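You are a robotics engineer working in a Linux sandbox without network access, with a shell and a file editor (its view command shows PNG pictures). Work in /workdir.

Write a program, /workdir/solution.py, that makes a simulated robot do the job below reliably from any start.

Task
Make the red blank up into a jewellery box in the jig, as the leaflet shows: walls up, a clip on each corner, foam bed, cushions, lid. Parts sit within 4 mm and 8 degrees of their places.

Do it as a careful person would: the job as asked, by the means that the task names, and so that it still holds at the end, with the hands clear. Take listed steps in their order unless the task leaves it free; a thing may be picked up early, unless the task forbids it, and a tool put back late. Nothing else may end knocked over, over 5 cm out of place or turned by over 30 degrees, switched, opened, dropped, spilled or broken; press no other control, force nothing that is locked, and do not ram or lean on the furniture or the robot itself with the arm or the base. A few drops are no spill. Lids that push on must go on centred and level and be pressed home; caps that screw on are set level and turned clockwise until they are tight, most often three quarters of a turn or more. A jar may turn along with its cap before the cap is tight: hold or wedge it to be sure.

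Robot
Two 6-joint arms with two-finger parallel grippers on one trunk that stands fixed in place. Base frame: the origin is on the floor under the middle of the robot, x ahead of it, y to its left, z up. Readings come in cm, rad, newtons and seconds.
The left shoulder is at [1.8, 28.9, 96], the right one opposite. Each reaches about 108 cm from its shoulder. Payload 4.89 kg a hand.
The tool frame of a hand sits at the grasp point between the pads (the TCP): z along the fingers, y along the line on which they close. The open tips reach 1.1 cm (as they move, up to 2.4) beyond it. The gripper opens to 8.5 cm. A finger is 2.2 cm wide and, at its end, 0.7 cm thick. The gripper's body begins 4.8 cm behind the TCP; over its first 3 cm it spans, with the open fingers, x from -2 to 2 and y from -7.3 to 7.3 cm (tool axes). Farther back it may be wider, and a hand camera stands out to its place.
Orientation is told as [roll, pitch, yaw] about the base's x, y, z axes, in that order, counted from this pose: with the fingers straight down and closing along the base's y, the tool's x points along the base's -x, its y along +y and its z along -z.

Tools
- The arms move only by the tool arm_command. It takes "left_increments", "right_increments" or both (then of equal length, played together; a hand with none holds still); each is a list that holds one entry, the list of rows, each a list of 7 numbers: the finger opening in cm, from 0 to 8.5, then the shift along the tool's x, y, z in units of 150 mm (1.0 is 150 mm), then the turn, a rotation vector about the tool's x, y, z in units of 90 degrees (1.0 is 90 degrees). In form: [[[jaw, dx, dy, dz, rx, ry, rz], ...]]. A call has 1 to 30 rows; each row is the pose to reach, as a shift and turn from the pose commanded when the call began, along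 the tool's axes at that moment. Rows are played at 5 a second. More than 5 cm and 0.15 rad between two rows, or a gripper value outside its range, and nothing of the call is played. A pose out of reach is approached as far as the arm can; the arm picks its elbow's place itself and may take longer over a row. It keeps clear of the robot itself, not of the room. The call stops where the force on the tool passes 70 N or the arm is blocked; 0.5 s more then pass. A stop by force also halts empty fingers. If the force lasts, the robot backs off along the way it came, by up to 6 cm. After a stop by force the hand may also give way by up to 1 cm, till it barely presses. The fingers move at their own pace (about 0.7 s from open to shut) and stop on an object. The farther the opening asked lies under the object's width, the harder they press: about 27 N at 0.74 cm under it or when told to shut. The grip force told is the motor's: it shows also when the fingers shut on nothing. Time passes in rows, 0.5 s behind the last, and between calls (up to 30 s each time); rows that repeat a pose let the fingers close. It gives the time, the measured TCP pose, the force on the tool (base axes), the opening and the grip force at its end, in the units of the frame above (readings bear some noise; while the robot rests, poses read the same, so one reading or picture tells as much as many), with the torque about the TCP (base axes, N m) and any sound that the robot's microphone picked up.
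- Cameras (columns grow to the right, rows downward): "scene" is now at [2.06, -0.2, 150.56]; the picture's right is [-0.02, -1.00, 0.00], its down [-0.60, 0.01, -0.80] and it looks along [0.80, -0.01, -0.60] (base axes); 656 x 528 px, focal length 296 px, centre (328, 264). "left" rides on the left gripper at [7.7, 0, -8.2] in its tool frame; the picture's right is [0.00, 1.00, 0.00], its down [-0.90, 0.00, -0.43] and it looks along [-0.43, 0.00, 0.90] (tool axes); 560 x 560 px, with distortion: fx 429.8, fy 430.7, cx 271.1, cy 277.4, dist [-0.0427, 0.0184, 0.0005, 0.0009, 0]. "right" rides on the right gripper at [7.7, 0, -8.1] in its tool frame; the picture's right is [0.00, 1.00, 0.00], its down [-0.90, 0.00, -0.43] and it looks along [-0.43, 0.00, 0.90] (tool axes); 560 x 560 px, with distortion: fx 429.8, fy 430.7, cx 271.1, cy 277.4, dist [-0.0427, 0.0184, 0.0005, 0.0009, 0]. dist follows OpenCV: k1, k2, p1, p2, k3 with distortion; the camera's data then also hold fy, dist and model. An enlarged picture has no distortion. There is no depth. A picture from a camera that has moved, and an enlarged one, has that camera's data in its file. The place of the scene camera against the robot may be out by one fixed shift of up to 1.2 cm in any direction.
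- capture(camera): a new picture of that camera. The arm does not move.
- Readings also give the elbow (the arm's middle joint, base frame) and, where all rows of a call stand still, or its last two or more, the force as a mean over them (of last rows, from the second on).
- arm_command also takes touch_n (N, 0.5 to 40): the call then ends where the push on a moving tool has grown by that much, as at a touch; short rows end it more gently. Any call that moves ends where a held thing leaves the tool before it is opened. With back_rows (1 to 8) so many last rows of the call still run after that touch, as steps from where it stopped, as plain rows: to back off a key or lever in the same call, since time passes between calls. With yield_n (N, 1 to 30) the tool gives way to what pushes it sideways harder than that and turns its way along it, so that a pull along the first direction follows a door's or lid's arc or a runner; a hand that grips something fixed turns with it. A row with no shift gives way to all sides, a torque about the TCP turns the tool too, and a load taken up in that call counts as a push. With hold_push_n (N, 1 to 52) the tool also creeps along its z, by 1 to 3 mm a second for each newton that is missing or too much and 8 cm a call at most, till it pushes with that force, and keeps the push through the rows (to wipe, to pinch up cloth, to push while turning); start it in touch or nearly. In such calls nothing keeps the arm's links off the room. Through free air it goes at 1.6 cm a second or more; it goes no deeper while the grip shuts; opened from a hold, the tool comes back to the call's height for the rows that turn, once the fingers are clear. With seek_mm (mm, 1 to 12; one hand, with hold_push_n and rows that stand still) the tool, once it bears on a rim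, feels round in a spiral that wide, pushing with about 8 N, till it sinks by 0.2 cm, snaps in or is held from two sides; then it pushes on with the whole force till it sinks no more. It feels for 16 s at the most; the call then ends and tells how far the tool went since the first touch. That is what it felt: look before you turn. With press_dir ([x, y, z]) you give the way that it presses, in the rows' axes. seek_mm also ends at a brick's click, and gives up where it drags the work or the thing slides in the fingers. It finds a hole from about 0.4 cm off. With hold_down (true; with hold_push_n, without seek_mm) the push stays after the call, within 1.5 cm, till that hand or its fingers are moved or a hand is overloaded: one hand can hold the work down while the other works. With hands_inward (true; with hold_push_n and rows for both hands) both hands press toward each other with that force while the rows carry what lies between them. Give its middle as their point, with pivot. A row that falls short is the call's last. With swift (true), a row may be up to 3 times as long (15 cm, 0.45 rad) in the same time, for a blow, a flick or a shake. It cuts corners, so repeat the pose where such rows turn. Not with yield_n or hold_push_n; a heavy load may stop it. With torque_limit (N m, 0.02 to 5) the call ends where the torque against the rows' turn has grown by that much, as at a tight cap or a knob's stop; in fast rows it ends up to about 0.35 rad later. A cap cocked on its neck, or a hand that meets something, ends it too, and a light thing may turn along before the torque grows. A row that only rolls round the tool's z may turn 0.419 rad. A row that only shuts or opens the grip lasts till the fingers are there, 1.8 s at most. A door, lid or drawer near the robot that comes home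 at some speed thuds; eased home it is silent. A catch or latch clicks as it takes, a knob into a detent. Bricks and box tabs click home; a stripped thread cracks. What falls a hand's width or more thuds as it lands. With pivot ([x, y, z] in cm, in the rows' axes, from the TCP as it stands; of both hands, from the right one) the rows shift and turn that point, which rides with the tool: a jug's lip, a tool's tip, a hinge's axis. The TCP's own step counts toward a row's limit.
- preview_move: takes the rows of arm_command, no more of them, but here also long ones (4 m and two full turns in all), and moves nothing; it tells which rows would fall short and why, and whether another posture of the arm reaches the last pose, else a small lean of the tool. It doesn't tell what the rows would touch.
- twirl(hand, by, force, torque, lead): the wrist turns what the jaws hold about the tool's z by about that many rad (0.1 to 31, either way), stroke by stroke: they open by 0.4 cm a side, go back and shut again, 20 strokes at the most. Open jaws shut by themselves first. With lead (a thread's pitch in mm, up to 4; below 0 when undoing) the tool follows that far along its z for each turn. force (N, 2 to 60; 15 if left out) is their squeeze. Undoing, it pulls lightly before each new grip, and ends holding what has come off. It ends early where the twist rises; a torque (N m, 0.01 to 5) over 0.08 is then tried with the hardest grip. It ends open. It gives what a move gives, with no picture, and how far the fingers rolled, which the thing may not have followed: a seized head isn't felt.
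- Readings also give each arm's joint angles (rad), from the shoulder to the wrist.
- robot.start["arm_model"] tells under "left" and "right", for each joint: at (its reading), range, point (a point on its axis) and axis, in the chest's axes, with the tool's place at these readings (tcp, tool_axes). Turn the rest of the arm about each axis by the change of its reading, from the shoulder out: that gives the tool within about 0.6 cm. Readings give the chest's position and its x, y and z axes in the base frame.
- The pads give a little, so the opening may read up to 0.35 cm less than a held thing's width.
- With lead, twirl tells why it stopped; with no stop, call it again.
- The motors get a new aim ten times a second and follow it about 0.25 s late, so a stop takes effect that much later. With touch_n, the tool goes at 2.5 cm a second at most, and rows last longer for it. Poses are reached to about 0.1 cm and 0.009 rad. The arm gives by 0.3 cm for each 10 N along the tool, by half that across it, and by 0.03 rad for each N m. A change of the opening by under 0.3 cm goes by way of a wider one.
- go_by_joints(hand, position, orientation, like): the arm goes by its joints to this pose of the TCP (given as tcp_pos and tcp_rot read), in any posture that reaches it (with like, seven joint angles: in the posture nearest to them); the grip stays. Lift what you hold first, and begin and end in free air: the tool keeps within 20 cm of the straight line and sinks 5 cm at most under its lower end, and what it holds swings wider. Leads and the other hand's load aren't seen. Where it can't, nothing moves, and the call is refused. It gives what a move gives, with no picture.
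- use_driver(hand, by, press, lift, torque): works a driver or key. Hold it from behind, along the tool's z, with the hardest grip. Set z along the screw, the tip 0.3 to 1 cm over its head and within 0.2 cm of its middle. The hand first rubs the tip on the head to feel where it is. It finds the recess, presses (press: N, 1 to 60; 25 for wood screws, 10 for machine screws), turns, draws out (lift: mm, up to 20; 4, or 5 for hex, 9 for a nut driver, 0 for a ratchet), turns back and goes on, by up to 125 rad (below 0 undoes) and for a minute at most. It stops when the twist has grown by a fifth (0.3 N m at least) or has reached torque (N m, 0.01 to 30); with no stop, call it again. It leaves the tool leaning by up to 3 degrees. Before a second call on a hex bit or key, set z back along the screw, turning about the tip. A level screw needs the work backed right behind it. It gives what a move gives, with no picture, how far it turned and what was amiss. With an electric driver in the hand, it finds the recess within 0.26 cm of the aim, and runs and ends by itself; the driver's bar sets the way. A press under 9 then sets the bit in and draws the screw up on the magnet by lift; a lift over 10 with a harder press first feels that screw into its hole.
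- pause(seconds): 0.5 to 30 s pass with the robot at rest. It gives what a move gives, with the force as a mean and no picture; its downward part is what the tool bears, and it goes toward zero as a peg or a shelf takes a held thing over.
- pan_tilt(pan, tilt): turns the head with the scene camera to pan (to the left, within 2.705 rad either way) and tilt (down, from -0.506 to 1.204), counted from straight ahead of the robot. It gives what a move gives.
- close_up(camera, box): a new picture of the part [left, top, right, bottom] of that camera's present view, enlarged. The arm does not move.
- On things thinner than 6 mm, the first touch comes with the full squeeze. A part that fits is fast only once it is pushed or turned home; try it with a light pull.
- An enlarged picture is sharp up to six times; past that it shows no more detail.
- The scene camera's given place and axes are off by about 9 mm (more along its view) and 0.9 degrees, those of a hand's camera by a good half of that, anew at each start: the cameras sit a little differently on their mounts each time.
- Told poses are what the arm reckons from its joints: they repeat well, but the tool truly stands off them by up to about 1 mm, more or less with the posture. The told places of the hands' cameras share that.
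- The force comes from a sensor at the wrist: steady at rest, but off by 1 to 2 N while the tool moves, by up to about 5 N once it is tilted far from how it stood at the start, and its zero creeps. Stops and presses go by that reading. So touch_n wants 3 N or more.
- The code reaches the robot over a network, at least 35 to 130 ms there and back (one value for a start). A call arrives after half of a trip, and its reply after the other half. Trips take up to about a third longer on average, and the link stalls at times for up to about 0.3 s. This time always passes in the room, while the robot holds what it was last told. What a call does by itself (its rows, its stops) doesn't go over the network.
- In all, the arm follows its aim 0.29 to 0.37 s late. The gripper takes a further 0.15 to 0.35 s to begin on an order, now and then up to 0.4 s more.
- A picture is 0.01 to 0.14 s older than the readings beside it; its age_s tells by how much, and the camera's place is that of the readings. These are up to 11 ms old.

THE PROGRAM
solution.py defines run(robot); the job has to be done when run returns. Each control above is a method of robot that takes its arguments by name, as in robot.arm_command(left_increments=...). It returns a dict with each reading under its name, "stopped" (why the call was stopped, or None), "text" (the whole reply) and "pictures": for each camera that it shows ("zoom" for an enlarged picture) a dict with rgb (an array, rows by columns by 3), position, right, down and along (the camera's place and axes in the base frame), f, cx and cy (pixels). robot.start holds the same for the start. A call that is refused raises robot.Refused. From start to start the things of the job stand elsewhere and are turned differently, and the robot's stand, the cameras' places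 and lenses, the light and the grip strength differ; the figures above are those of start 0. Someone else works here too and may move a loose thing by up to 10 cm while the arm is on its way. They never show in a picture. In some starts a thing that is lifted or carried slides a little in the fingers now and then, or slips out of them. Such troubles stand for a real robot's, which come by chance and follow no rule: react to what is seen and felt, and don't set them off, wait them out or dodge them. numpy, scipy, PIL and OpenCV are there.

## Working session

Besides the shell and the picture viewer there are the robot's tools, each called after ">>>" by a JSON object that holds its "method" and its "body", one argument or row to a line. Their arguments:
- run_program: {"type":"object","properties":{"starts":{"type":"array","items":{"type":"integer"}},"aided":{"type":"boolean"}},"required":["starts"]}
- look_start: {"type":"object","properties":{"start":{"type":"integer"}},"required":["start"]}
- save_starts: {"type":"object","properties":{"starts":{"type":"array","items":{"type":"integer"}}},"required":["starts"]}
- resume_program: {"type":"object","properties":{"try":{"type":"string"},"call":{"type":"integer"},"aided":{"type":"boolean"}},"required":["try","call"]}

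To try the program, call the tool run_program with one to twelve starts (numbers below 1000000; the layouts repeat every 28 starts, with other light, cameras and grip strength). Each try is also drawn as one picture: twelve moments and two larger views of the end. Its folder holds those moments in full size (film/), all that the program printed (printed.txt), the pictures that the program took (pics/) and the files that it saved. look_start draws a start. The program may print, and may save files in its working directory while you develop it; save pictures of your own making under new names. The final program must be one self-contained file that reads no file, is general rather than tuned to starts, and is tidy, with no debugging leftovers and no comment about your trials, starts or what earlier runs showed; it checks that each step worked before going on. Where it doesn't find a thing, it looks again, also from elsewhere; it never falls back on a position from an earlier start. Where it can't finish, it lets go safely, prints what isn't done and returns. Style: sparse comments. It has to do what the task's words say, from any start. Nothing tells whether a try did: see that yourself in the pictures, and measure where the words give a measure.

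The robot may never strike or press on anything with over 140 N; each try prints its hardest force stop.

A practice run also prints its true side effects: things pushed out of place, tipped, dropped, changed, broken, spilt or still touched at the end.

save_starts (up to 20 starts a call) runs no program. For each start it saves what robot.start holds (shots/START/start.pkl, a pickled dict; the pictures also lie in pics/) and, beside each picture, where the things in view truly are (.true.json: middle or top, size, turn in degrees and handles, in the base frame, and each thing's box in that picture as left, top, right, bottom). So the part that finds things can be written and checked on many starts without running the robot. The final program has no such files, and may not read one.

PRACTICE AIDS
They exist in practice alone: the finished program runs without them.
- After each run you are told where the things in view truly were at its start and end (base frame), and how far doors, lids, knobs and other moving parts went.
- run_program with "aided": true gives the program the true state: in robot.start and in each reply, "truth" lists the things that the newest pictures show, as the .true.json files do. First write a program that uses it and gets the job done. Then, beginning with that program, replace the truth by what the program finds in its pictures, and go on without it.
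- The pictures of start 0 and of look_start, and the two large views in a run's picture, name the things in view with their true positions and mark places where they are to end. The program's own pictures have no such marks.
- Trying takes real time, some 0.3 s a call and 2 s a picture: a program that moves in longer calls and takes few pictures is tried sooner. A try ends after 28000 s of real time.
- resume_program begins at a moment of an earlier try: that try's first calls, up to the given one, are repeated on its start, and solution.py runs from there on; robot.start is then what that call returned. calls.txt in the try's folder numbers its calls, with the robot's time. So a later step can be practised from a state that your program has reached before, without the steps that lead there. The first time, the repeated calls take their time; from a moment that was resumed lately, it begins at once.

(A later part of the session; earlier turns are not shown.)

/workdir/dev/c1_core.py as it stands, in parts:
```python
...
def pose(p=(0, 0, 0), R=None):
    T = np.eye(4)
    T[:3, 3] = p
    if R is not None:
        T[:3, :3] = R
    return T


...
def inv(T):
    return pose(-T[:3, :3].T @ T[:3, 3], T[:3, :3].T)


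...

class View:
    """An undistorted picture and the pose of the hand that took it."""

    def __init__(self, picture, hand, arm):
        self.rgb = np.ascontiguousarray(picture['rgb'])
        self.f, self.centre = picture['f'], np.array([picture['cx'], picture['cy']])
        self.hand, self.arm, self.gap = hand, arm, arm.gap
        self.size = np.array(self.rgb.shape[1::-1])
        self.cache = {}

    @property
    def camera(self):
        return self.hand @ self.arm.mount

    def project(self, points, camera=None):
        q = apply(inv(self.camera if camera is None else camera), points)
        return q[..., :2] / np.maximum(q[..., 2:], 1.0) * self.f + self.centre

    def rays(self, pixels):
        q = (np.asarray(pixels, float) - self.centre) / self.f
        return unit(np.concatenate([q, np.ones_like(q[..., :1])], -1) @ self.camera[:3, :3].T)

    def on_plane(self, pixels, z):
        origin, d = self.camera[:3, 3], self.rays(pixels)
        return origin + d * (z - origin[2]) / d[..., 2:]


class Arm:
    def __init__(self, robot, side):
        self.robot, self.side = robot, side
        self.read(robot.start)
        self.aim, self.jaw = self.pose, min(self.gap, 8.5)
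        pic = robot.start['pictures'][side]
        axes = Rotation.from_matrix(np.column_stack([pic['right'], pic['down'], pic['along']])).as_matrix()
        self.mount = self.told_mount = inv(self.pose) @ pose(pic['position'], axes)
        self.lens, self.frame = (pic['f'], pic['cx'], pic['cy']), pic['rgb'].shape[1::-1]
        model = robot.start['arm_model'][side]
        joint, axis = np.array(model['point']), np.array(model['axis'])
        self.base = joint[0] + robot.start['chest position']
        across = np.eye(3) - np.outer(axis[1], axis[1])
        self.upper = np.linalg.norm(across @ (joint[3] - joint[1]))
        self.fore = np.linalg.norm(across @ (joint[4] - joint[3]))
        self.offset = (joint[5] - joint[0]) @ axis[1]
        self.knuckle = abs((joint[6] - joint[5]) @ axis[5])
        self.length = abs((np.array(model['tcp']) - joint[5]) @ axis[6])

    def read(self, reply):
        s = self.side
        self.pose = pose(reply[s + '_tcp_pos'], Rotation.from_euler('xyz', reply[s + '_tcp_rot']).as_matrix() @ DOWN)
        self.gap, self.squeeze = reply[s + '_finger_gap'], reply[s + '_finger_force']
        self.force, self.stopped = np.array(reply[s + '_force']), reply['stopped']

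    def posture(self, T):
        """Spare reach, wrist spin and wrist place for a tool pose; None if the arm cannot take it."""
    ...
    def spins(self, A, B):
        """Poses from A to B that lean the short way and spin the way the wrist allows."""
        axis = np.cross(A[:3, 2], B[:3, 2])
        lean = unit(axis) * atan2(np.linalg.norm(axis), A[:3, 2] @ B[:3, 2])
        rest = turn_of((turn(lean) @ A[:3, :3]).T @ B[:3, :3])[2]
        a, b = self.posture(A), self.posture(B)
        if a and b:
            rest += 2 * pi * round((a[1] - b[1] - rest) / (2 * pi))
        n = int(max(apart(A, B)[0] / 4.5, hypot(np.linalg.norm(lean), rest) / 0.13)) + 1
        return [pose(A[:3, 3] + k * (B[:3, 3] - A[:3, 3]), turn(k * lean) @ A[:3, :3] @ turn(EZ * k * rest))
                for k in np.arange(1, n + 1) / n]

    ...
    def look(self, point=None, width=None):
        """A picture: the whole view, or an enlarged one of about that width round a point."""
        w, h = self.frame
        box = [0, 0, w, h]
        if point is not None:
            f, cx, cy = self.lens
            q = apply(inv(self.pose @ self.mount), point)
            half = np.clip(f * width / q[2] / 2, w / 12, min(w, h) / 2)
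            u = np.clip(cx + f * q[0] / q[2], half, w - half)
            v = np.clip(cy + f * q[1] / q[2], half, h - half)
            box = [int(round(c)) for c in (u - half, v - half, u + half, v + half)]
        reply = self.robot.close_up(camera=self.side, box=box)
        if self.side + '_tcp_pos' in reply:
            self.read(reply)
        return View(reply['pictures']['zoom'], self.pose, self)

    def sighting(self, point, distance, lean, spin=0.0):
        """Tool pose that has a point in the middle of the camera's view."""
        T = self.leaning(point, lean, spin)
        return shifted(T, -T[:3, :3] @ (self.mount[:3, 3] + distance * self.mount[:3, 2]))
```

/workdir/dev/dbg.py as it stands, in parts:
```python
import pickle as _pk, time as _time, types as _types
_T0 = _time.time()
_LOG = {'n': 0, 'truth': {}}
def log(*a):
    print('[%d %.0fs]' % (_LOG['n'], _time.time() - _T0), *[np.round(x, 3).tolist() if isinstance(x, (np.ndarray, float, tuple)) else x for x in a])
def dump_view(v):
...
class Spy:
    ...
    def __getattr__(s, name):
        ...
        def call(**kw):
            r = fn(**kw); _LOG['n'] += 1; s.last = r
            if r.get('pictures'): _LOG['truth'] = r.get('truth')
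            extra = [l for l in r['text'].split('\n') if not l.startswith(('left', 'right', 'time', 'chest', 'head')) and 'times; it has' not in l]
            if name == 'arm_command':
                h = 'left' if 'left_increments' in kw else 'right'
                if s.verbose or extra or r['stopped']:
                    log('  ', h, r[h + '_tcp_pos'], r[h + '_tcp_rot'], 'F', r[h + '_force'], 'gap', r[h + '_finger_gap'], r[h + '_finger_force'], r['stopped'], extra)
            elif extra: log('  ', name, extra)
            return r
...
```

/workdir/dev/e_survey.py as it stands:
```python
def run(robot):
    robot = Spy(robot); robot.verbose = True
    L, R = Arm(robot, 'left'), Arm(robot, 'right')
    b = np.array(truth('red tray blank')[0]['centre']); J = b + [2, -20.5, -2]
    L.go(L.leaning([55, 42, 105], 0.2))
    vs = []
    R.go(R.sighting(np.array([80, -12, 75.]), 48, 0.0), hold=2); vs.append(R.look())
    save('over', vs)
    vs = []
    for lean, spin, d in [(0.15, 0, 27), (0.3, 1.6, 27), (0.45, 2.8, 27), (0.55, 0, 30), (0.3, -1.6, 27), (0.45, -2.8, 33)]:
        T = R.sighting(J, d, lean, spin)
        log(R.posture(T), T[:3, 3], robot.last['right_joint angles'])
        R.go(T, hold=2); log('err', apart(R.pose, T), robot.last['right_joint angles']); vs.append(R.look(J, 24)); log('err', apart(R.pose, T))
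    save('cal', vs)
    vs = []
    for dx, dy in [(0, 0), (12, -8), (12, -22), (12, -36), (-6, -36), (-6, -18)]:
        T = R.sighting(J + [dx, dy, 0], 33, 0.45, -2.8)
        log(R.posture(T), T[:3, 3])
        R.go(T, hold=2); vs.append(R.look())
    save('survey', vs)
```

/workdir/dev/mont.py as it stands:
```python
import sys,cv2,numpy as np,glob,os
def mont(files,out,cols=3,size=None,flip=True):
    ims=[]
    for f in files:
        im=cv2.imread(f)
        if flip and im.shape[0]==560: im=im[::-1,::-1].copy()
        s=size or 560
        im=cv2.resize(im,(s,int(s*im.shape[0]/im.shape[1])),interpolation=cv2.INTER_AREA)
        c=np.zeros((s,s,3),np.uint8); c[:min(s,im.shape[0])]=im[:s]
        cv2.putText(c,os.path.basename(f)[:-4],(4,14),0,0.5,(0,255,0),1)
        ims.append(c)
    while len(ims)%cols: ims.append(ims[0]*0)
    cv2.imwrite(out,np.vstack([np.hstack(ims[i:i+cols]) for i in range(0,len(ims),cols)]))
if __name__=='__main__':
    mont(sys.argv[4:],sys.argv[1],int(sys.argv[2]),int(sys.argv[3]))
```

>>> {"method": "run_program", "body": {
  "starts": [1,29],
  "aided": true
}}

```text
start 1: the program crashed; ended at 5 s after 3 calls; force stops 0; side effects: none; picture: runs/006_start1/film.png
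truly, at the start (base frame, cm): red tray blank middle [84.2, -1.0, 77.1], turned -90.0 degrees; corner clip middle [97.0, -49.4, 74.2], turned -90.0 degrees; corner clip middle [76.4, -27.5, 75.2], turned 43.0 degrees; corner clip middle [97.3, -44.1, 74.2], turned -111.0 degrees; corner clip middle [87.3, -40.7, 75.2], turned 73.0 degrees; foam bed middle [90.2, -59.4, 75.2], turned 177.0 degrees; ring cushion middle [81.5, -35.0, 75.7], turned -101.0 degrees; ring cushion middle [99.3, -22.8, 75.8], turned -87.0 degrees; ribboned lid middle [85.9, 17.1, 76.1], turned -22.0 degrees; red tray blank near wall middle [77.7, -1.0, 77.1], turned to -0.0 degrees (shut 90.0, open 0.0); red tray blank left wall middle [84.2, 7.0, 77.1], turned to -0.0 degrees (shut 90.0, open 0.0); red tray blank right wall middle [84.2, -9.0, 77.1], turned to -0.0 degrees (shut 90.0, open 0.0)
truly, at the end (base frame, cm): red tray blank middle [84.2, -1.0, 77.1], turned -90.0 degrees; corner clip middle [76.4, -27.5, 75.2], turned 43.0 degrees; corner clip middle [97.3, -44.1, 74.2], turned -111.0 degrees; corner clip middle [87.3, -40.7, 75.2], turned 73.0 degrees; foam bed middle [90.2, -59.4, 75.2], turned 177.0 degrees; ring cushion middle [81.5, -35.0, 75.7], turned -101.0 degrees; ring cushion middle [99.3, -22.8, 75.8], turned -87.0 degrees; ribboned lid middle [85.9, 17.1, 76.1], turned -22.0 degrees; red tray blank near wall middle [77.7, -1.0, 77.1], turned to -0.0 degrees (shut 90.0, open 0.0); red tray blank right wall middle [84.2, -9.0, 77.1], turned to -0.0 degrees (shut 90.0, open 0.0); plywood board middle [84.2, -19.0, 75.0], turned -90.0 degrees; forming jig middle [86.2, -21.5, 75.7], turned -90.0 degrees; red tray blank far wall middle [90.7, -1.0, 77.1], turned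 to -0.0 degrees (shut 90.0, open 0.0); red tray blank left wall middle [84.2, 7.0, 77.1], turned to -0.0 degrees (shut 90.0, open 0.0)
truly, parts that move: red tray blank near wall turns from 90 (shut) to 0 (open) degrees: -0 at the start, -0 to -0 on the way, -0 at the end; red tray blank left wall turns from 90 (shut) to 0 (open) degrees: -0 at the start, -0 to -0 on the way, -0 at the end; red tray blank right wall turns from 90 (shut) to 0 (open) degrees: -0 at the start, -0 to -0 on the way, -0 at the end; red tray blank far wall turns from 90 (shut) to 0 (open) degrees: -0 at the start, -0 to -0 on the way, -0 at the end
[1 1s]    left [54.94, 42.02, 105.01] [-0.004, -0.199, 0.276] F [0.6, -0.9, -0.8] gap 8.51 0.0 None []
[2 3s]    right [67.13, -14.6, 110.14] [0.0, 0.0, 0.218] F [-0.8, 0.6, 0.0] gap 8.51 0.1 None []
Traceback (most recent call last):
  File "solution.py", line 274, in run
    log(R.posture(T), T[:3, 3], robot.last['right_joint angles'])
                                ~~~~~~~~~~^^^^^^^^^^^^^^^^^^^^^^
KeyError: 'right_joint angles'

start 29: the program crashed; ended at 5 s after 3 calls; force stops 0; side effects: none; picture: runs/006_start29/film.png
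truly, at the start (base frame, cm): red tray blank middle [84.2, -1.0, 77.1], turned -90.0 degrees; corner clip middle [97.0, -49.4, 74.2], turned -90.0 degrees; corner clip middle [76.4, -27.5, 75.2], turned 43.0 degrees; corner clip middle [97.3, -44.1, 74.2], turned -111.0 degrees; corner clip middle [87.3, -40.7, 75.2], turned 73.0 degrees; foam bed middle [90.2, -59.4, 75.2], turned 177.0 degrees; ring cushion middle [81.5, -35.0, 75.7], turned -101.0 degrees; ring cushion middle [99.3, -22.8, 75.8], turned -87.0 degrees; ribboned lid middle [85.9, 17.1, 76.1], turned -22.0 degrees; red tray blank near wall middle [77.7, -1.0, 77.1], turned to -0.0 degrees (shut 90.0, open 0.0); red tray blank left wall middle [84.2, 7.0, 77.1], turned to -0.0 degrees (shut 90.0, open 0.0); red tray blank right wall middle [84.2, -9.0, 77.1], turned to -0.0 degrees (shut 90.0, open 0.0); forming jig middle [86.2, -21.5, 75.7], turned -90.0 degrees; red tray blank far wall middle [90.7, -1.0, 77.1], turned to -0.0 degrees (shut 90.0, open 0.0)
truly, at the end (base frame, cm): red tray blank middle [84.2, -1.0, 77.1], turned -90.0 degrees; corner clip middle [76.4, -27.5, 75.2], turned 43.0 degrees; corner clip middle [97.3, -44.1, 74.2], turned -111.0 degrees; corner clip middle [87.3, -40.7, 75.2], turned 73.0 degrees; foam bed middle [90.2, -59.4, 75.2], turned 177.0 degrees; ring cushion middle [81.5, -35.0, 75.7], turned -101.0 degrees; ring cushion middle [99.3, -22.8, 75.8], turned -87.0 degrees; ribboned lid middle [85.9, 17.1, 76.1], turned -22.0 degrees; red tray blank near wall middle [77.7, -1.0, 77.1], turned to -0.0 degrees (shut 90.0, open 0.0); red tray blank right wall middle [84.2, -9.0, 77.1], turned to -0.0 degrees (shut 90.0, open 0.0); plywood board middle [84.2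, -19.0, 75.0], turned -90.0 degrees; forming jig middle [86.2, -21.5, 75.7], turned -90.0 degrees; red tray blank far wall middle [90.7, -1.0, 77.1], turned to -0.0 degrees (shut 90.0, open 0.0); red tray blank left wall middle [84.2, 7.0, 77.1], turned to -0.0 degrees (shut 90.0, open 0.0)
truly, parts that move: red tray blank near wall turns from 90 (shut) to 0 (open) degrees: -0 at the start, -0 to -0 on the way, -0 at the end; red tray blank left wall turns from 90 (shut) to 0 (open) degrees: -0 at the start, -0 to -0 on the way, -0 at the end; red tray blank right wall turns from 90 (shut) to 0 (open) degrees: -0 at the start, -0 to -0 on the way, -0 at the end; red tray blank far wall turns from 90 (shut) to 0 (open) degrees: -0 at the start, -0 to -0 on the way, -0 at the end
[1 2s]    left [54.96, 42.05, 104.98] [-0.002, -0.199, 0.276] F [-0.2, 0.0, 0.0] gap 8.51 0.0 None []
[2 3s]    right [67.22, -14.92, 110.13] [-0.002, 0.002, 0.218] F [0.3, -0.5, -0.1] gap 8.51 0.1 None []
Traceback (most recent call last):
  File "solution.py", line 274, in run
    log(R.posture(T), T[:3, 3], robot.last['right_joint angles'])
                                ~~~~~~~~~~^^^^^^^^^^^^^^^^^^^^^^
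KeyError: 'right_joint angles'
```

```bash
cd /workdir; ls runs runs/*start29
```

```text
runs:
003_start1
004_start0
005_start0
006_start1
006_start29

runs/006_start29:
0003_over.pkl
calls.txt
film
film.png
pics
printed.txt
solution.py
```

```bash
cd /workdir; python3 - <<'E'
s=open('dev/c1_core.py').read()
s=s.replace("""        reply = self.robot.close_up(camera=self.side, box=box)
        if self.side + '_tcp_pos' in reply:
            self.read(reply)
        return View(reply['pictures']['zoom'], self.pose, self)
""","""        picture = self.robot.close_up(camera=self.side, box=box)['pictures']['zoom']
        self.pose = told_pose(picture) @ inv(self.told_mount)
        return View(picture, self.pose, self)
""")
s=s.replace("""        axes = Rotation.from_matrix(np.column_stack([pic['right'], pic['down'], pic['along']])).as_matrix()
        self.mount = self.told_mount = inv(self.pose) @ pose(pic['position'], axes)
""","""        self.mount = self.told_mount = inv(self.pose) @ told_pose(pic)
""")
s=s.replace("""class View:""","""def told_pose(picture):
    axes = np.column_stack([picture['right'], picture['down'], picture['along']])
    return pose(picture['position'], Rotation.from_matrix(axes).as_matrix())


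class View:""")
open('dev/c1_core.py','w').write(s)
s=open('dev/dbg.py').read()
s=s.replace("else x for x in a])","else x for x in a], file=_LF, flush=True)").replace("_T0 = _time.time()","_T0 = _time.time()\n_LF = open('log.txt', 'w')")
s=s.replace("_LOG['n'] += 1; s.last = r","_LOG['n'] += 1\n            if 'time_s' in r: s.last = r")
open('dev/dbg.py','w').write(s)
E
cat dev/c1_core.py dev/dbg.py dev/e_survey.py > solution.py
```

```text
(no output)
```

>>> {"method": "run_program", "body": {
  "starts": [1,23],
  "aided": true
}}

```text
start 1: the program crashed; ended at 5 s after 3 calls; force stops 0; side effects: none; picture: runs/007_start1/film.png
truly, at the start (base frame, cm): red tray blank middle [84.2, -1.0, 77.1], turned -90.0 degrees; corner clip middle [97.0, -49.4, 74.2], turned -90.0 degrees; corner clip middle [76.4, -27.5, 75.2], turned 43.0 degrees; corner clip middle [97.3, -44.1, 74.2], turned -111.0 degrees; corner clip middle [87.3, -40.7, 75.2], turned 73.0 degrees; foam bed middle [90.2, -59.4, 75.2], turned 177.0 degrees; ring cushion middle [81.5, -35.0, 75.7], turned -101.0 degrees; ring cushion middle [99.3, -22.8, 75.8], turned -87.0 degrees; ribboned lid middle [85.9, 17.1, 76.1], turned -22.0 degrees; red tray blank near wall middle [77.7, -1.0, 77.1], turned to -0.0 degrees (shut 90.0, open 0.0); red tray blank left wall middle [84.2, 7.0, 77.1], turned to -0.0 degrees (shut 90.0, open 0.0); red tray blank right wall middle [84.2, -9.0, 77.1], turned to -0.0 degrees (shut 90.0, open 0.0)
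truly, at the end (base frame, cm): red tray blank middle [84.2, -1.0, 77.1], turned -90.0 degrees; corner clip middle [76.4, -27.5, 75.2], turned 43.0 degrees; corner clip middle [97.3, -44.1, 74.2], turned -111.0 degrees; corner clip middle [87.3, -40.7, 75.2], turned 73.0 degrees; foam bed middle [90.2, -59.4, 75.2], turned 177.0 degrees; ring cushion middle [81.5, -35.0, 75.7], turned -101.0 degrees; ring cushion middle [99.3, -22.8, 75.8], turned -87.0 degrees; ribboned lid middle [85.9, 17.1, 76.1], turned -22.0 degrees; red tray blank near wall middle [77.7, -1.0, 77.1], turned to -0.0 degrees (shut 90.0, open 0.0); red tray blank right wall middle [84.2, -9.0, 77.1], turned to -0.0 degrees (shut 90.0, open 0.0); plywood board middle [84.2, -19.0, 75.0], turned -90.0 degrees; forming jig middle [86.2, -21.5, 75.7], turned -90.0 degrees; red tray blank far wall middle [90.7, -1.0, 77.1], turned to -0.0 degrees (shut 90.0, open 0.0); red tray blank left wall middle [84.2, 7.0, 77.1], turned to -0.0 degrees (shut 90.0, open 0.0)
truly, parts that move: red tray blank near wall turns from 90 (shut) to 0 (open) degrees: -0 at the start, -0 to -0 on the way, -0 at the end; red tray blank left wall turns from 90 (shut) to 0 (open) degrees: -0 at the start, -0 to -0 on the way, -0 at the end; red tray blank right wall turns from 90 (shut) to 0 (open) degrees: -0 at the start, -0 to -0 on the way, -0 at the end; red tray blank far wall turns from 90 (shut) to 0 (open) degrees: -0 at the start, -0 to -0 on the way, -0 at the end
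Traceback (most recent call last):
  File "solution.py", line 279, in run
    log(R.posture(T), T[:3, 3], robot.last['right_joint angles'])
    ~~~^^^^^^^^^^^^^^^^^^^^^^^^^^^^^^^^^^^^^^^^^^^^^^^^^^^^^^^^^^
  File "solution.py", line 242, in log
    print('[%d %.0fs]' % (_LOG['n'], _time.time() - _T0), *[np.round(x, 3).tolist() if isinstance(x, (np.ndarray, float, tuple)) else x for x in a], file=_LF, flush=True)
                                                            ~~~~~~~~^^^^^^
ValueError: setting an array element with a sequence. The requested array has an inhomogeneous shape after 1 dimensions. The detected shape was (3,) + inhomogeneous part.

start 23: the program crashed; ended at 4 s after 3 calls; force stops 0; side effects: none; picture: runs/007_start23/film.png
truly, at the start (base frame, cm): red tray blank middle [84.2, 19.0, 77.1], turned -90.0 degrees; corner clip middle [84.2, -16.9, 75.2], turned 97.0 degrees; corner clip middle [88.0, -23.6, 75.2], turned -98.0 degrees; foam bed middle [84.2, -32.5, 75.2], turned -90.0 degrees; ring cushion middle [74.2, -9.0, 75.7], turned 178.0 degrees; ring cushion middle [98.6, -6.3, 76.1], turned -28.0 degrees; ribboned lid middle [83.6, 44.6, 75.9], turned 105.0 degrees; red tray blank near wall middle [77.7, 19.0, 77.1], turned to -0.0 degrees (shut 90.0, open 0.0); red tray blank left wall middle [84.2, 27.0, 77.1], turned to -0.0 degrees (shut 90.0, open 0.0); red tray blank right wall middle [84.2, 11.0, 77.1], turned to -0.0 degrees (shut 90.0, open 0.0)
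truly, at the end (base frame, cm): red tray blank middle [84.2, 19.0, 77.1], turned -90.0 degrees; corner clip middle [84.2, -16.9, 75.2], turned 97.0 degrees; corner clip middle [88.0, -23.6, 75.2], turned -98.0 degrees; corner clip middle [75.8, -1.7, 75.2], turned -56.0 degrees; corner clip middle [86.3, -42.2, 73.8], turned 152.0 degrees; foam bed middle [84.2, -32.5, 75.2], turned -90.0 degrees; ring cushion middle [74.2, -9.0, 75.7], turned 178.0 degrees; ring cushion middle [98.6, -6.3, 76.1], turned -28.0 degrees; ribboned lid middle [83.6, 44.6, 75.9], turned 105.0 degrees; forming jig middle [86.2, -1.5, 75.7], turned -90.0 degrees; red tray blank near wall middle [77.7, 19.0, 77.1], turned to -0.0 degrees (shut 90.0, open 0.0); red tray blank left wall middle [84.2, 27.0, 77.1], turned to -0.0 degrees (shut 90.0, open 0.0); plywood board middle [84.2, 1.0, 75.0], turned -90.0 degrees
truly, parts that move: red tray blank near wall turns from 90 (shut) to 0 (open) degrees: -0 at the start, -0 to -0 on the way, -0 at the end; red tray blank left wall turns from 90 (shut) to 0 (open) degrees: -0 at the start, -0 to -0 on the way, -0 at the end; red tray blank right wall turns from 90 (shut) to 0 (open) degrees: -0 at the start, -0 to -0 on the way, -0 at the end
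Traceback (most recent call last):
  File "solution.py", line 279, in run
    log(R.posture(T), T[:3, 3], robot.last['right_joint angles'])
    ~~~^^^^^^^^^^^^^^^^^^^^^^^^^^^^^^^^^^^^^^^^^^^^^^^^^^^^^^^^^^
  File "solution.py", line 242, in log
    print('[%d %.0fs]' % (_LOG['n'], _time.time() - _T0), *[np.round(x, 3).tolist() if isinstance(x, (np.ndarray, float, tuple)) else x for x in a], file=_LF, flush=True)
                                                            ~~~~~~~~^^^^^^
ValueError: setting an array element with a sequence. The requested array has an inhomogeneous shape after 1 dimensions. The detected shape was (3,) + inhomogeneous part.
```

```bash
cd /workdir; cat runs/007_start1/log.txt; cat runs/007_start23/log.txt | grep -v err; python3 dev/mont.py v/a.png 5 380 runs/007_start1/pics/*zoom.png
```

```text
[1 1s]    left [54.94, 42.02, 105.01] [-0.004, -0.199, 0.276] F [0.6, -0.9, -0.8] gap 8.51 0.0 None []
[2 3s]    right [67.13, -14.6, 110.14] [0.0, 0.0, 0.218] F [-0.8, 0.6, 0.0] gap 8.51 0.1 None []
[1 1s]    left [54.97, 42.02, 105.03] [-0.003, -0.197, 0.277] F [0.6, 0.3, -0.5] gap 8.51 0.0 None []
[2 2s]    right [67.29, -14.71, 110.2] [0.002, 0.002, 0.22] F [-0.6, -0.4, -0.7] gap 8.51 0.1 None []
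```

View /workdir/v/a.png

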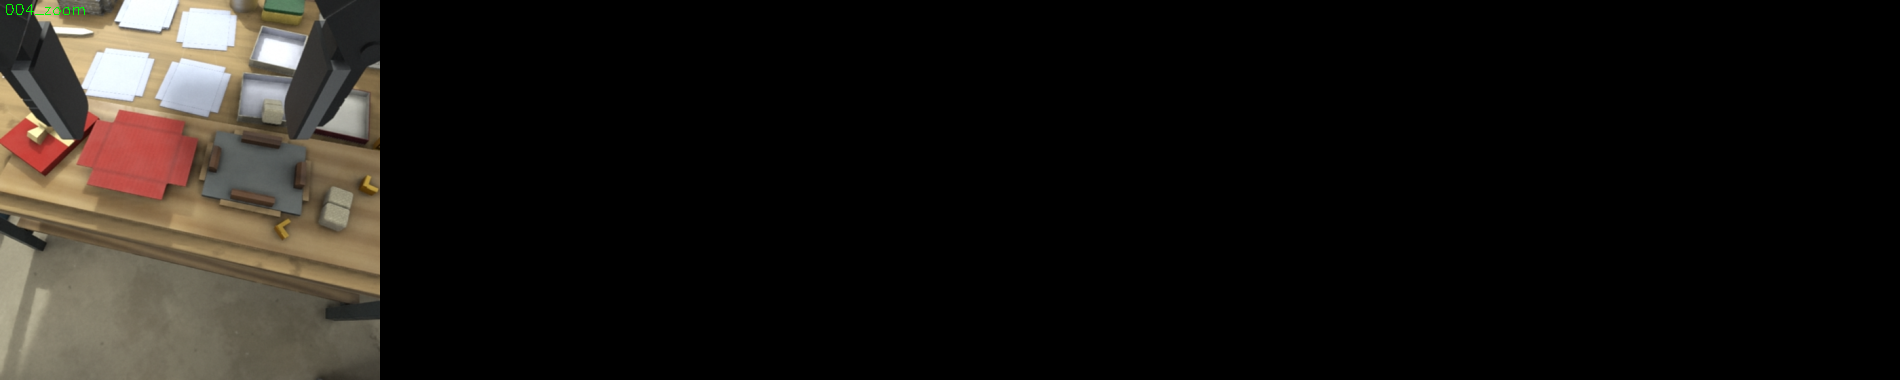

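```bash
cd /workdir; python3 - <<'E'
s=open('dev/dbg.py').read()
s=s.replace("*[np.round(x, 3).tolist() if isinstance(x, (np.ndarray, float, tuple)) else x for x in a]","*[_fmt(x) for x in a]")
s=s.replace("def log(","""def _fmt(x):
    if isinstance(x, (tuple, list)): return [_fmt(y) for y in x]
    if isinstance(x, (np.ndarray, float, np.floating)): return np.round(np.asarray(x, float), 3).tolist()
    return x
def log(""")
open('dev/dbg.py','w').write(s)
E
cat > dev/t1.py <<'E'
import pickle,types
exec(open('/workdir/dev/c1_core.py').read())
st=pickle.load(open('/workdir/shots/0/start.pkl','rb'))
rb=types.SimpleNamespace(start=st)
L,R=Arm(rb,'left'),Arm(rb,'right')
for a in L,R: print(a.base,a.upper,a.fore,a.offset,a.knuckle,a.length,a.posture(a.pose)); print(a.mount.round(3))
for J in [(86.2,-1.5,75),(86.2,-21.5,75),(76.2,-11.5,75)]:
    J=np.array(J)
    for lean, spin, d in [(0.15, 0, 27), (0.3, 1.6, 27), (0.45, 2.8, 27), (0.55, 0, 30), (0.3, -1.6, 27), (0.45, -2.8, 33)]:
        T = R.sighting(J, d, lean, spin); p=R.posture(T); print(T[:3,3].round(1),p and np.round(p[:2],2),end=' | ')
    print()
    for dx, dy in [(0, 0), (12, -8), (12, -22), (12, -36), (-6, -36), (-6, -18)]:
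        T = R.sighting(J + [dx, dy, 0], 33, 0.65, -2.8); p=R.posture(T); print(T[:3,3].round(1),p and np.round(p[:2],2),end=' | ')
    print()
E
python3 dev/t1.py
```

```text
[ 6.01 42.   96.  ] 42.49443538707641 39.20400442566749 -13.400805 9.995726999999997 24.203618000000002 (np.float64(27.119407896046653), -0.31365997565457493, array([ 45.2177588 ,  15.19410263, 126.04409786]))
[[ 1.000e-03 -9.030e-01 -4.300e-01  7.712e+00]
 [ 1.000e+00  1.000e-03 -0.000e+00  7.000e-02]
 [ 1.000e-03 -4.300e-01  9.030e-01 -8.098e+00]
 [ 0.000e+00  0.000e+00  0.000e+00  1.000e+00]]
[  6.01 -42.    96.  ] 42.50168770273369 39.20205700700781 13.40186 9.999103999999996 24.204792 (np.float64(33.047065174893596), -0.05323644308168432, array([ 43.14506198, -30.55793467, 128.204792  ]))
[[ 1.00e-03 -9.03e-01 -4.30e-01  7.63e+00]
 [ 1.00e+00  1.00e-03  1.00e-03  1.20e-01]
 [-0.00e+00 -4.30e-01  9.03e-01 -8.16e+00]
 [ 0.00e+00  0.00e+00  0.00e+00  1.00e+00]]
[80.2 -3.6 90.4] [10.74 -0.  ] | [80.4  0.8 90.5] [12.04  1.65] | [82.2 -1.3 91.2] [14.63  2.82] | [72.6 -6.1 88.4] [27.91 -0.  ] | [83.1 -6.7 90.6] [13.11 -1.65] | [83.3 -4.6 97.2] [13.92 -2.82] | 
[79.1 -6.  96. ] [22.49 -2.82] | [ 90.7 -13.1  96. ] [14.63 -2.82] | [ 90.2 -26.   96. ] [18.33 -2.82] | [ 89.9 -38.8  96. ] [20.05 -2.82] | [ 71.9 -38.6  96. ] [37.8  -2.83] | [ 72.4 -22.5  96. ] [34.65 -2.83] | 
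[ 79.9 -22.2  90.4] [17.67 -0.  ] | [ 81.1 -17.9  90.5] [18.94  1.65] | [ 82.4 -20.4  91.2] [21.61  2.82] | [ 71.9 -22.9  88.4] [34.98 -0.  ] | [ 82.  -25.9  90.6] [20.14 -1.65] | [ 82.6 -23.9  97.2] [20.8  -2.83] | 
[ 78.3 -24.3  96. ] [29.49 -2.83] | [ 90.1 -31.5  96. ] [19.32 -2.82] | [ 89.9 -44.2  96. ] [20.15 -2.82] | [ 89.8 -57.   96. ] [18.87 -2.82] | [ 71.9 -56.4  96. ] [36.36 -2.83] | [ 71.9 -40.3  96. ] [37.89 -2.83] | 
[ 70.  -13.1  90.4] [23.75 -0.  ] | [70.6 -8.7 90.5] [24.99  1.66] | [ 72.3 -10.9  91.2] [27.75  2.82] | [ 62.2 -15.   88.4] [41.21 -0.  ] | [ 72.7 -16.4  90.6] [26.33 -1.66] | [ 73.  -14.4  97.2] [26.83 -2.83] | 
[ 68.8 -15.4  96. ] [35.63 -2.83] | [ 80.4 -22.4  96. ] [27.07 -2.83] | [ 80.  -35.1  96. ] [29.63 -2.83] | [ 79.8 -47.7  96. ] [29.88 -2.83] | [ 61.8 -47.1  96. ] [47.41 -2.84] | [ 62.1 -31.4  96. ] [46.47 -2.84] | 
```

```bash
cd /workdir; sed -i 's/round((a\[1\] - b\[1\] - rest)/round((b[1] - a[1] - rest)/' dev/c1_core.py; cat dev/c1_core.py dev/dbg.py dev/e_survey.py > solution.py
```

```text
(no output)
```

>>> {"method": "run_program", "body": {
  "starts": [1],
  "aided": true
}}

```text
start 1: the program ran to its end; ended at 40 s after 27 calls; force stops 0; side effects: none; picture: runs/008_start1/film.png
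truly, at the start (base frame, cm): red tray blank middle [84.2, -1.0, 77.1], turned -90.0 degrees; corner clip middle [97.0, -49.4, 74.2], turned -90.0 degrees; corner clip middle [76.4, -27.5, 75.2], turned 43.0 degrees; corner clip middle [97.3, -44.1, 74.2], turned -111.0 degrees; corner clip middle [87.3, -40.7, 75.2], turned 73.0 degrees; foam bed middle [90.2, -59.4, 75.2], turned 177.0 degrees; ring cushion middle [81.5, -35.0, 75.7], turned -101.0 degrees; ring cushion middle [99.3, -22.8, 75.8], turned -87.0 degrees; ribboned lid middle [85.9, 17.1, 76.1], turned -22.0 degrees; red tray blank near wall middle [77.7, -1.0, 77.1], turned to -0.0 degrees (shut 90.0, open 0.0); red tray blank left wall middle [84.2, 7.0, 77.1], turned to -0.0 degrees (shut 90.0, open 0.0); red tray blank right wall middle [84.2, -9.0, 77.1], turned to -0.0 degrees (shut 90.0, open 0.0)
truly, at the end (base frame, cm): red tray blank middle [84.2, -1.0, 77.1], turned -90.0 degrees; corner clip middle [97.0, -49.4, 74.2], turned -90.0 degrees; corner clip middle [76.4, -27.5, 75.2], turned 43.0 degrees; corner clip middle [97.3, -44.1, 74.2], turned -111.0 degrees; corner clip middle [87.3, -40.7, 75.2], turned 73.0 degrees; foam bed middle [90.2, -59.4, 75.2], turned 177.0 degrees; ring cushion middle [81.5, -35.0, 75.7], turned -101.0 degrees; ring cushion middle [99.3, -22.8, 75.8], turned -87.0 degrees; ribboned lid middle [85.9, 17.1, 76.1], turned -22.0 degrees; forming jig middle [86.2, -21.5, 75.7], turned -90.0 degrees; plywood board middle [84.2, -19.0, 75.0], turned -90.0 degrees; maroon box lid middle [104.0, -36.0, 73.8], turned -93.0 degrees; red tray blank right wall middle [84.2, -9.0, 77.1], turned to -0.0 degrees (shut 90.0, open 0.0); small packing box middle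 [105.5, -56.0, 76.5], turned -90.0 degrees; taped tray middle [104.0, -21.5, 73.9], turned -86.0 degrees
truly, parts that move: red tray blank near wall turns from 90 (shut) to 0 (open) degrees: -0 at the start, -0 to -0 on the way, -0 at the end; red tray blank left wall turns from 90 (shut) to 0 (open) degrees: -0 at the start, -0 to -0 on the way, -0 at the end; red tray blank right wall turns from 90 (shut) to 0 (open) degrees: -0 at the start, -0 to -0 on the way, -0 at the end; red tray blank far wall turns from 90 (shut) to 0 (open) degrees: -0 at the start, -0 to -0 on the way, -0 at the end; front right blank near short wall turns from 0 (shut) to 90 (open) degrees: 0 at the start, 0 to 0 on the way, 0 at the end; front right blank right long wall turns from 0 (shut) to 90 (open) degrees: 0 at the start, 0 to 0 on the way, 0 at the end
```

```bash
cd /workdir; cat runs/008_start1/log.txt;  python3 dev/mont.py v/a.png 5 380 runs/008_start1/pics/*zoom.png
```

```text
[1 1s]    left [54.94, 42.04, 105.01] [-0.005, -0.201, 0.276] F [0.8, -1.0, -0.9] gap 8.51 0.0 None []
[2 3s]    right [67.16, -14.55, 110.12] [-0.002, 0.005, 0.211] F [-0.3, 1.0, -0.3] gap 8.51 0.1 None []
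[3 4s] [17.632, 0.002, [66.308, -23.094, 112.93]] [79.756, -21.888, 90.495] [0.222, 0.401, 0.0, 1.189, 1.585, 1.573, 0.009]
[4 5s]    right [79.79, -21.88, 90.5] [0.0, -0.147, 0.089] F [0.2, 1.3, 1.0] gap 8.51 0.1 None []
[4 5s] err [0.035, 0.003] [0.089, 0.665, 0.0, 1.339, 2.152, 1.571, 0.002]
[5 6s] err [0.037, 0.003]
[5 6s] [18.538, 1.655, [64.785, -19.847, 110.821]] [81.361, -17.837, 90.651] [0.089, 0.665, 0.0, 1.339, 2.152, 1.571, 0.002]
[6 8s]    right [81.35, -17.88, 90.65] [0.304, 0.007, -1.511] F [0.4, 0.5, -0.3] gap 8.51 0.0 None []
[6 8s] err [0.045, 0.004] [0.147, 0.679, 0.0, 1.379, 2.36, 1.59, 1.656]
[7 10s] err [0.304, 0.004]
[7 10s] [21.419, 2.816, [63.144, -22.483, 108.816]] [82.583, -20.614, 91.373] [0.147, 0.679, 0.0, 1.379, 2.36, 1.59, 1.656]
[8 11s]    right [82.63, -20.66, 91.41] [0.158, 0.421, -2.676] F [1.1, 1.6, -1.0] gap 8.51 0.0 None []
[8 11s] err [0.075, 0.004] [0.103, 0.651, 0.0, 1.484, 2.583, 1.576, 2.812]
[9 13s] err [0.467, 0.005]
[9 13s] [34.92, 0.003, [50.694, -24.468, 103.803]] [71.783, -22.586, 88.398] [0.103, 0.651, 0.0, 1.484, 2.583, 1.576, 2.812]
[10 15s]    right [71.81, -22.6, 88.39] [-0.002, -0.548, 0.091] F [1.9, 1.5, 0.0] gap 8.51 0.0 None []
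[10 15s] err [0.031, 0.003] [0.091, 0.499, 0.0, 1.923, 2.971, 1.573, 0.0]
[11 17s] err [0.092, 0.004]
[11 17s] [20.409, -1.656, [65.063, -26.893, 110.716]] [81.736, -25.991, 90.546] [0.091, 0.499, 0.0, 1.923, 2.971, 1.573, 0.0]
[12 19s]    right [81.75, -25.96, 90.55] [-0.3, 0.009, 1.686] F [0.8, 0.8, -0.2] gap 8.51 0.1 None []
[12 19s] err [0.034, 0.001] [0.03, 0.641, 0.0, 1.447, 2.386, 1.555, -1.655]
[13 20s] err [0.306, 0.003]
[13 20s] [20.804, -2.832, [63.155, -25.617, 114.7]] [82.633, -24.228, 97.255] [0.03, 0.641, 0.0, 1.447, 2.386, 1.555, -1.655]
[14 21s]    right [82.68, -24.26, 97.25] [-0.162, 0.417, 2.848] F [0.1, 1.3, -0.5] gap 8.51 0.1 None []
[14 21s] err [0.057, 0.007] [0.051, 0.565, 0.0, 1.457, 2.468, 1.555, -2.827]
[15 23s] err [0.463, 0.004]
[15 23s] [20.804, -2.832, [63.155, -25.617, 114.7]] [82.633, -24.228, 97.255]
[16 23s]    right [82.68, -24.26, 97.25] [-0.162, 0.417, 2.848] F [0.4, 1.7, -0.5] gap 8.51 0.1 None []
[17 24s] [10.791, -2.828, [74.863, -31.399, 114.699]] [94.384, -31.868, 97.255]
[18 26s]    right [94.41, -31.87, 97.27] [-0.162, 0.424, 2.756] F [1.0, 1.0, -0.4] gap 8.51 0.1 None []
[19 26s] [11.605, -2.828, [74.845, -41.834, 114.7]] [94.069, -45.262, 97.255]
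[20 27s]    right [94.06, -45.29, 97.2] [-0.162, 0.424, 2.601] F [1.7, 1.3, -0.4] gap 8.51 0.0 None []
[21 29s] [10.35, -2.828, [75.346, -52.407, 114.699]] [93.854, -58.633, 97.255]
[22 30s]    right [93.83, -58.63, 97.25] [-0.162, 0.425, 2.456] F [0.9, 1.5, 0.0] gap 8.51 0.1 None []
[23 31s] [27.545, -2.836, [57.813, -50.672, 114.701]] [75.783, -58.312, 97.255]
[24 32s]    right [75.8, -58.32, 97.25] [-0.161, 0.425, 2.382] F [1.9, 0.4, 0.3] gap 8.51 0.0 None []
[25 33s] [29.041, -2.837, [56.839, -38.081, 114.701]] [76.095, -41.321, 97.255]
[26 34s]    right [76.11, -41.26, 97.26] [-0.164, 0.422, 2.615] F [2.0, 0.9, -0.2] gap 8.51 0.1 None []
```

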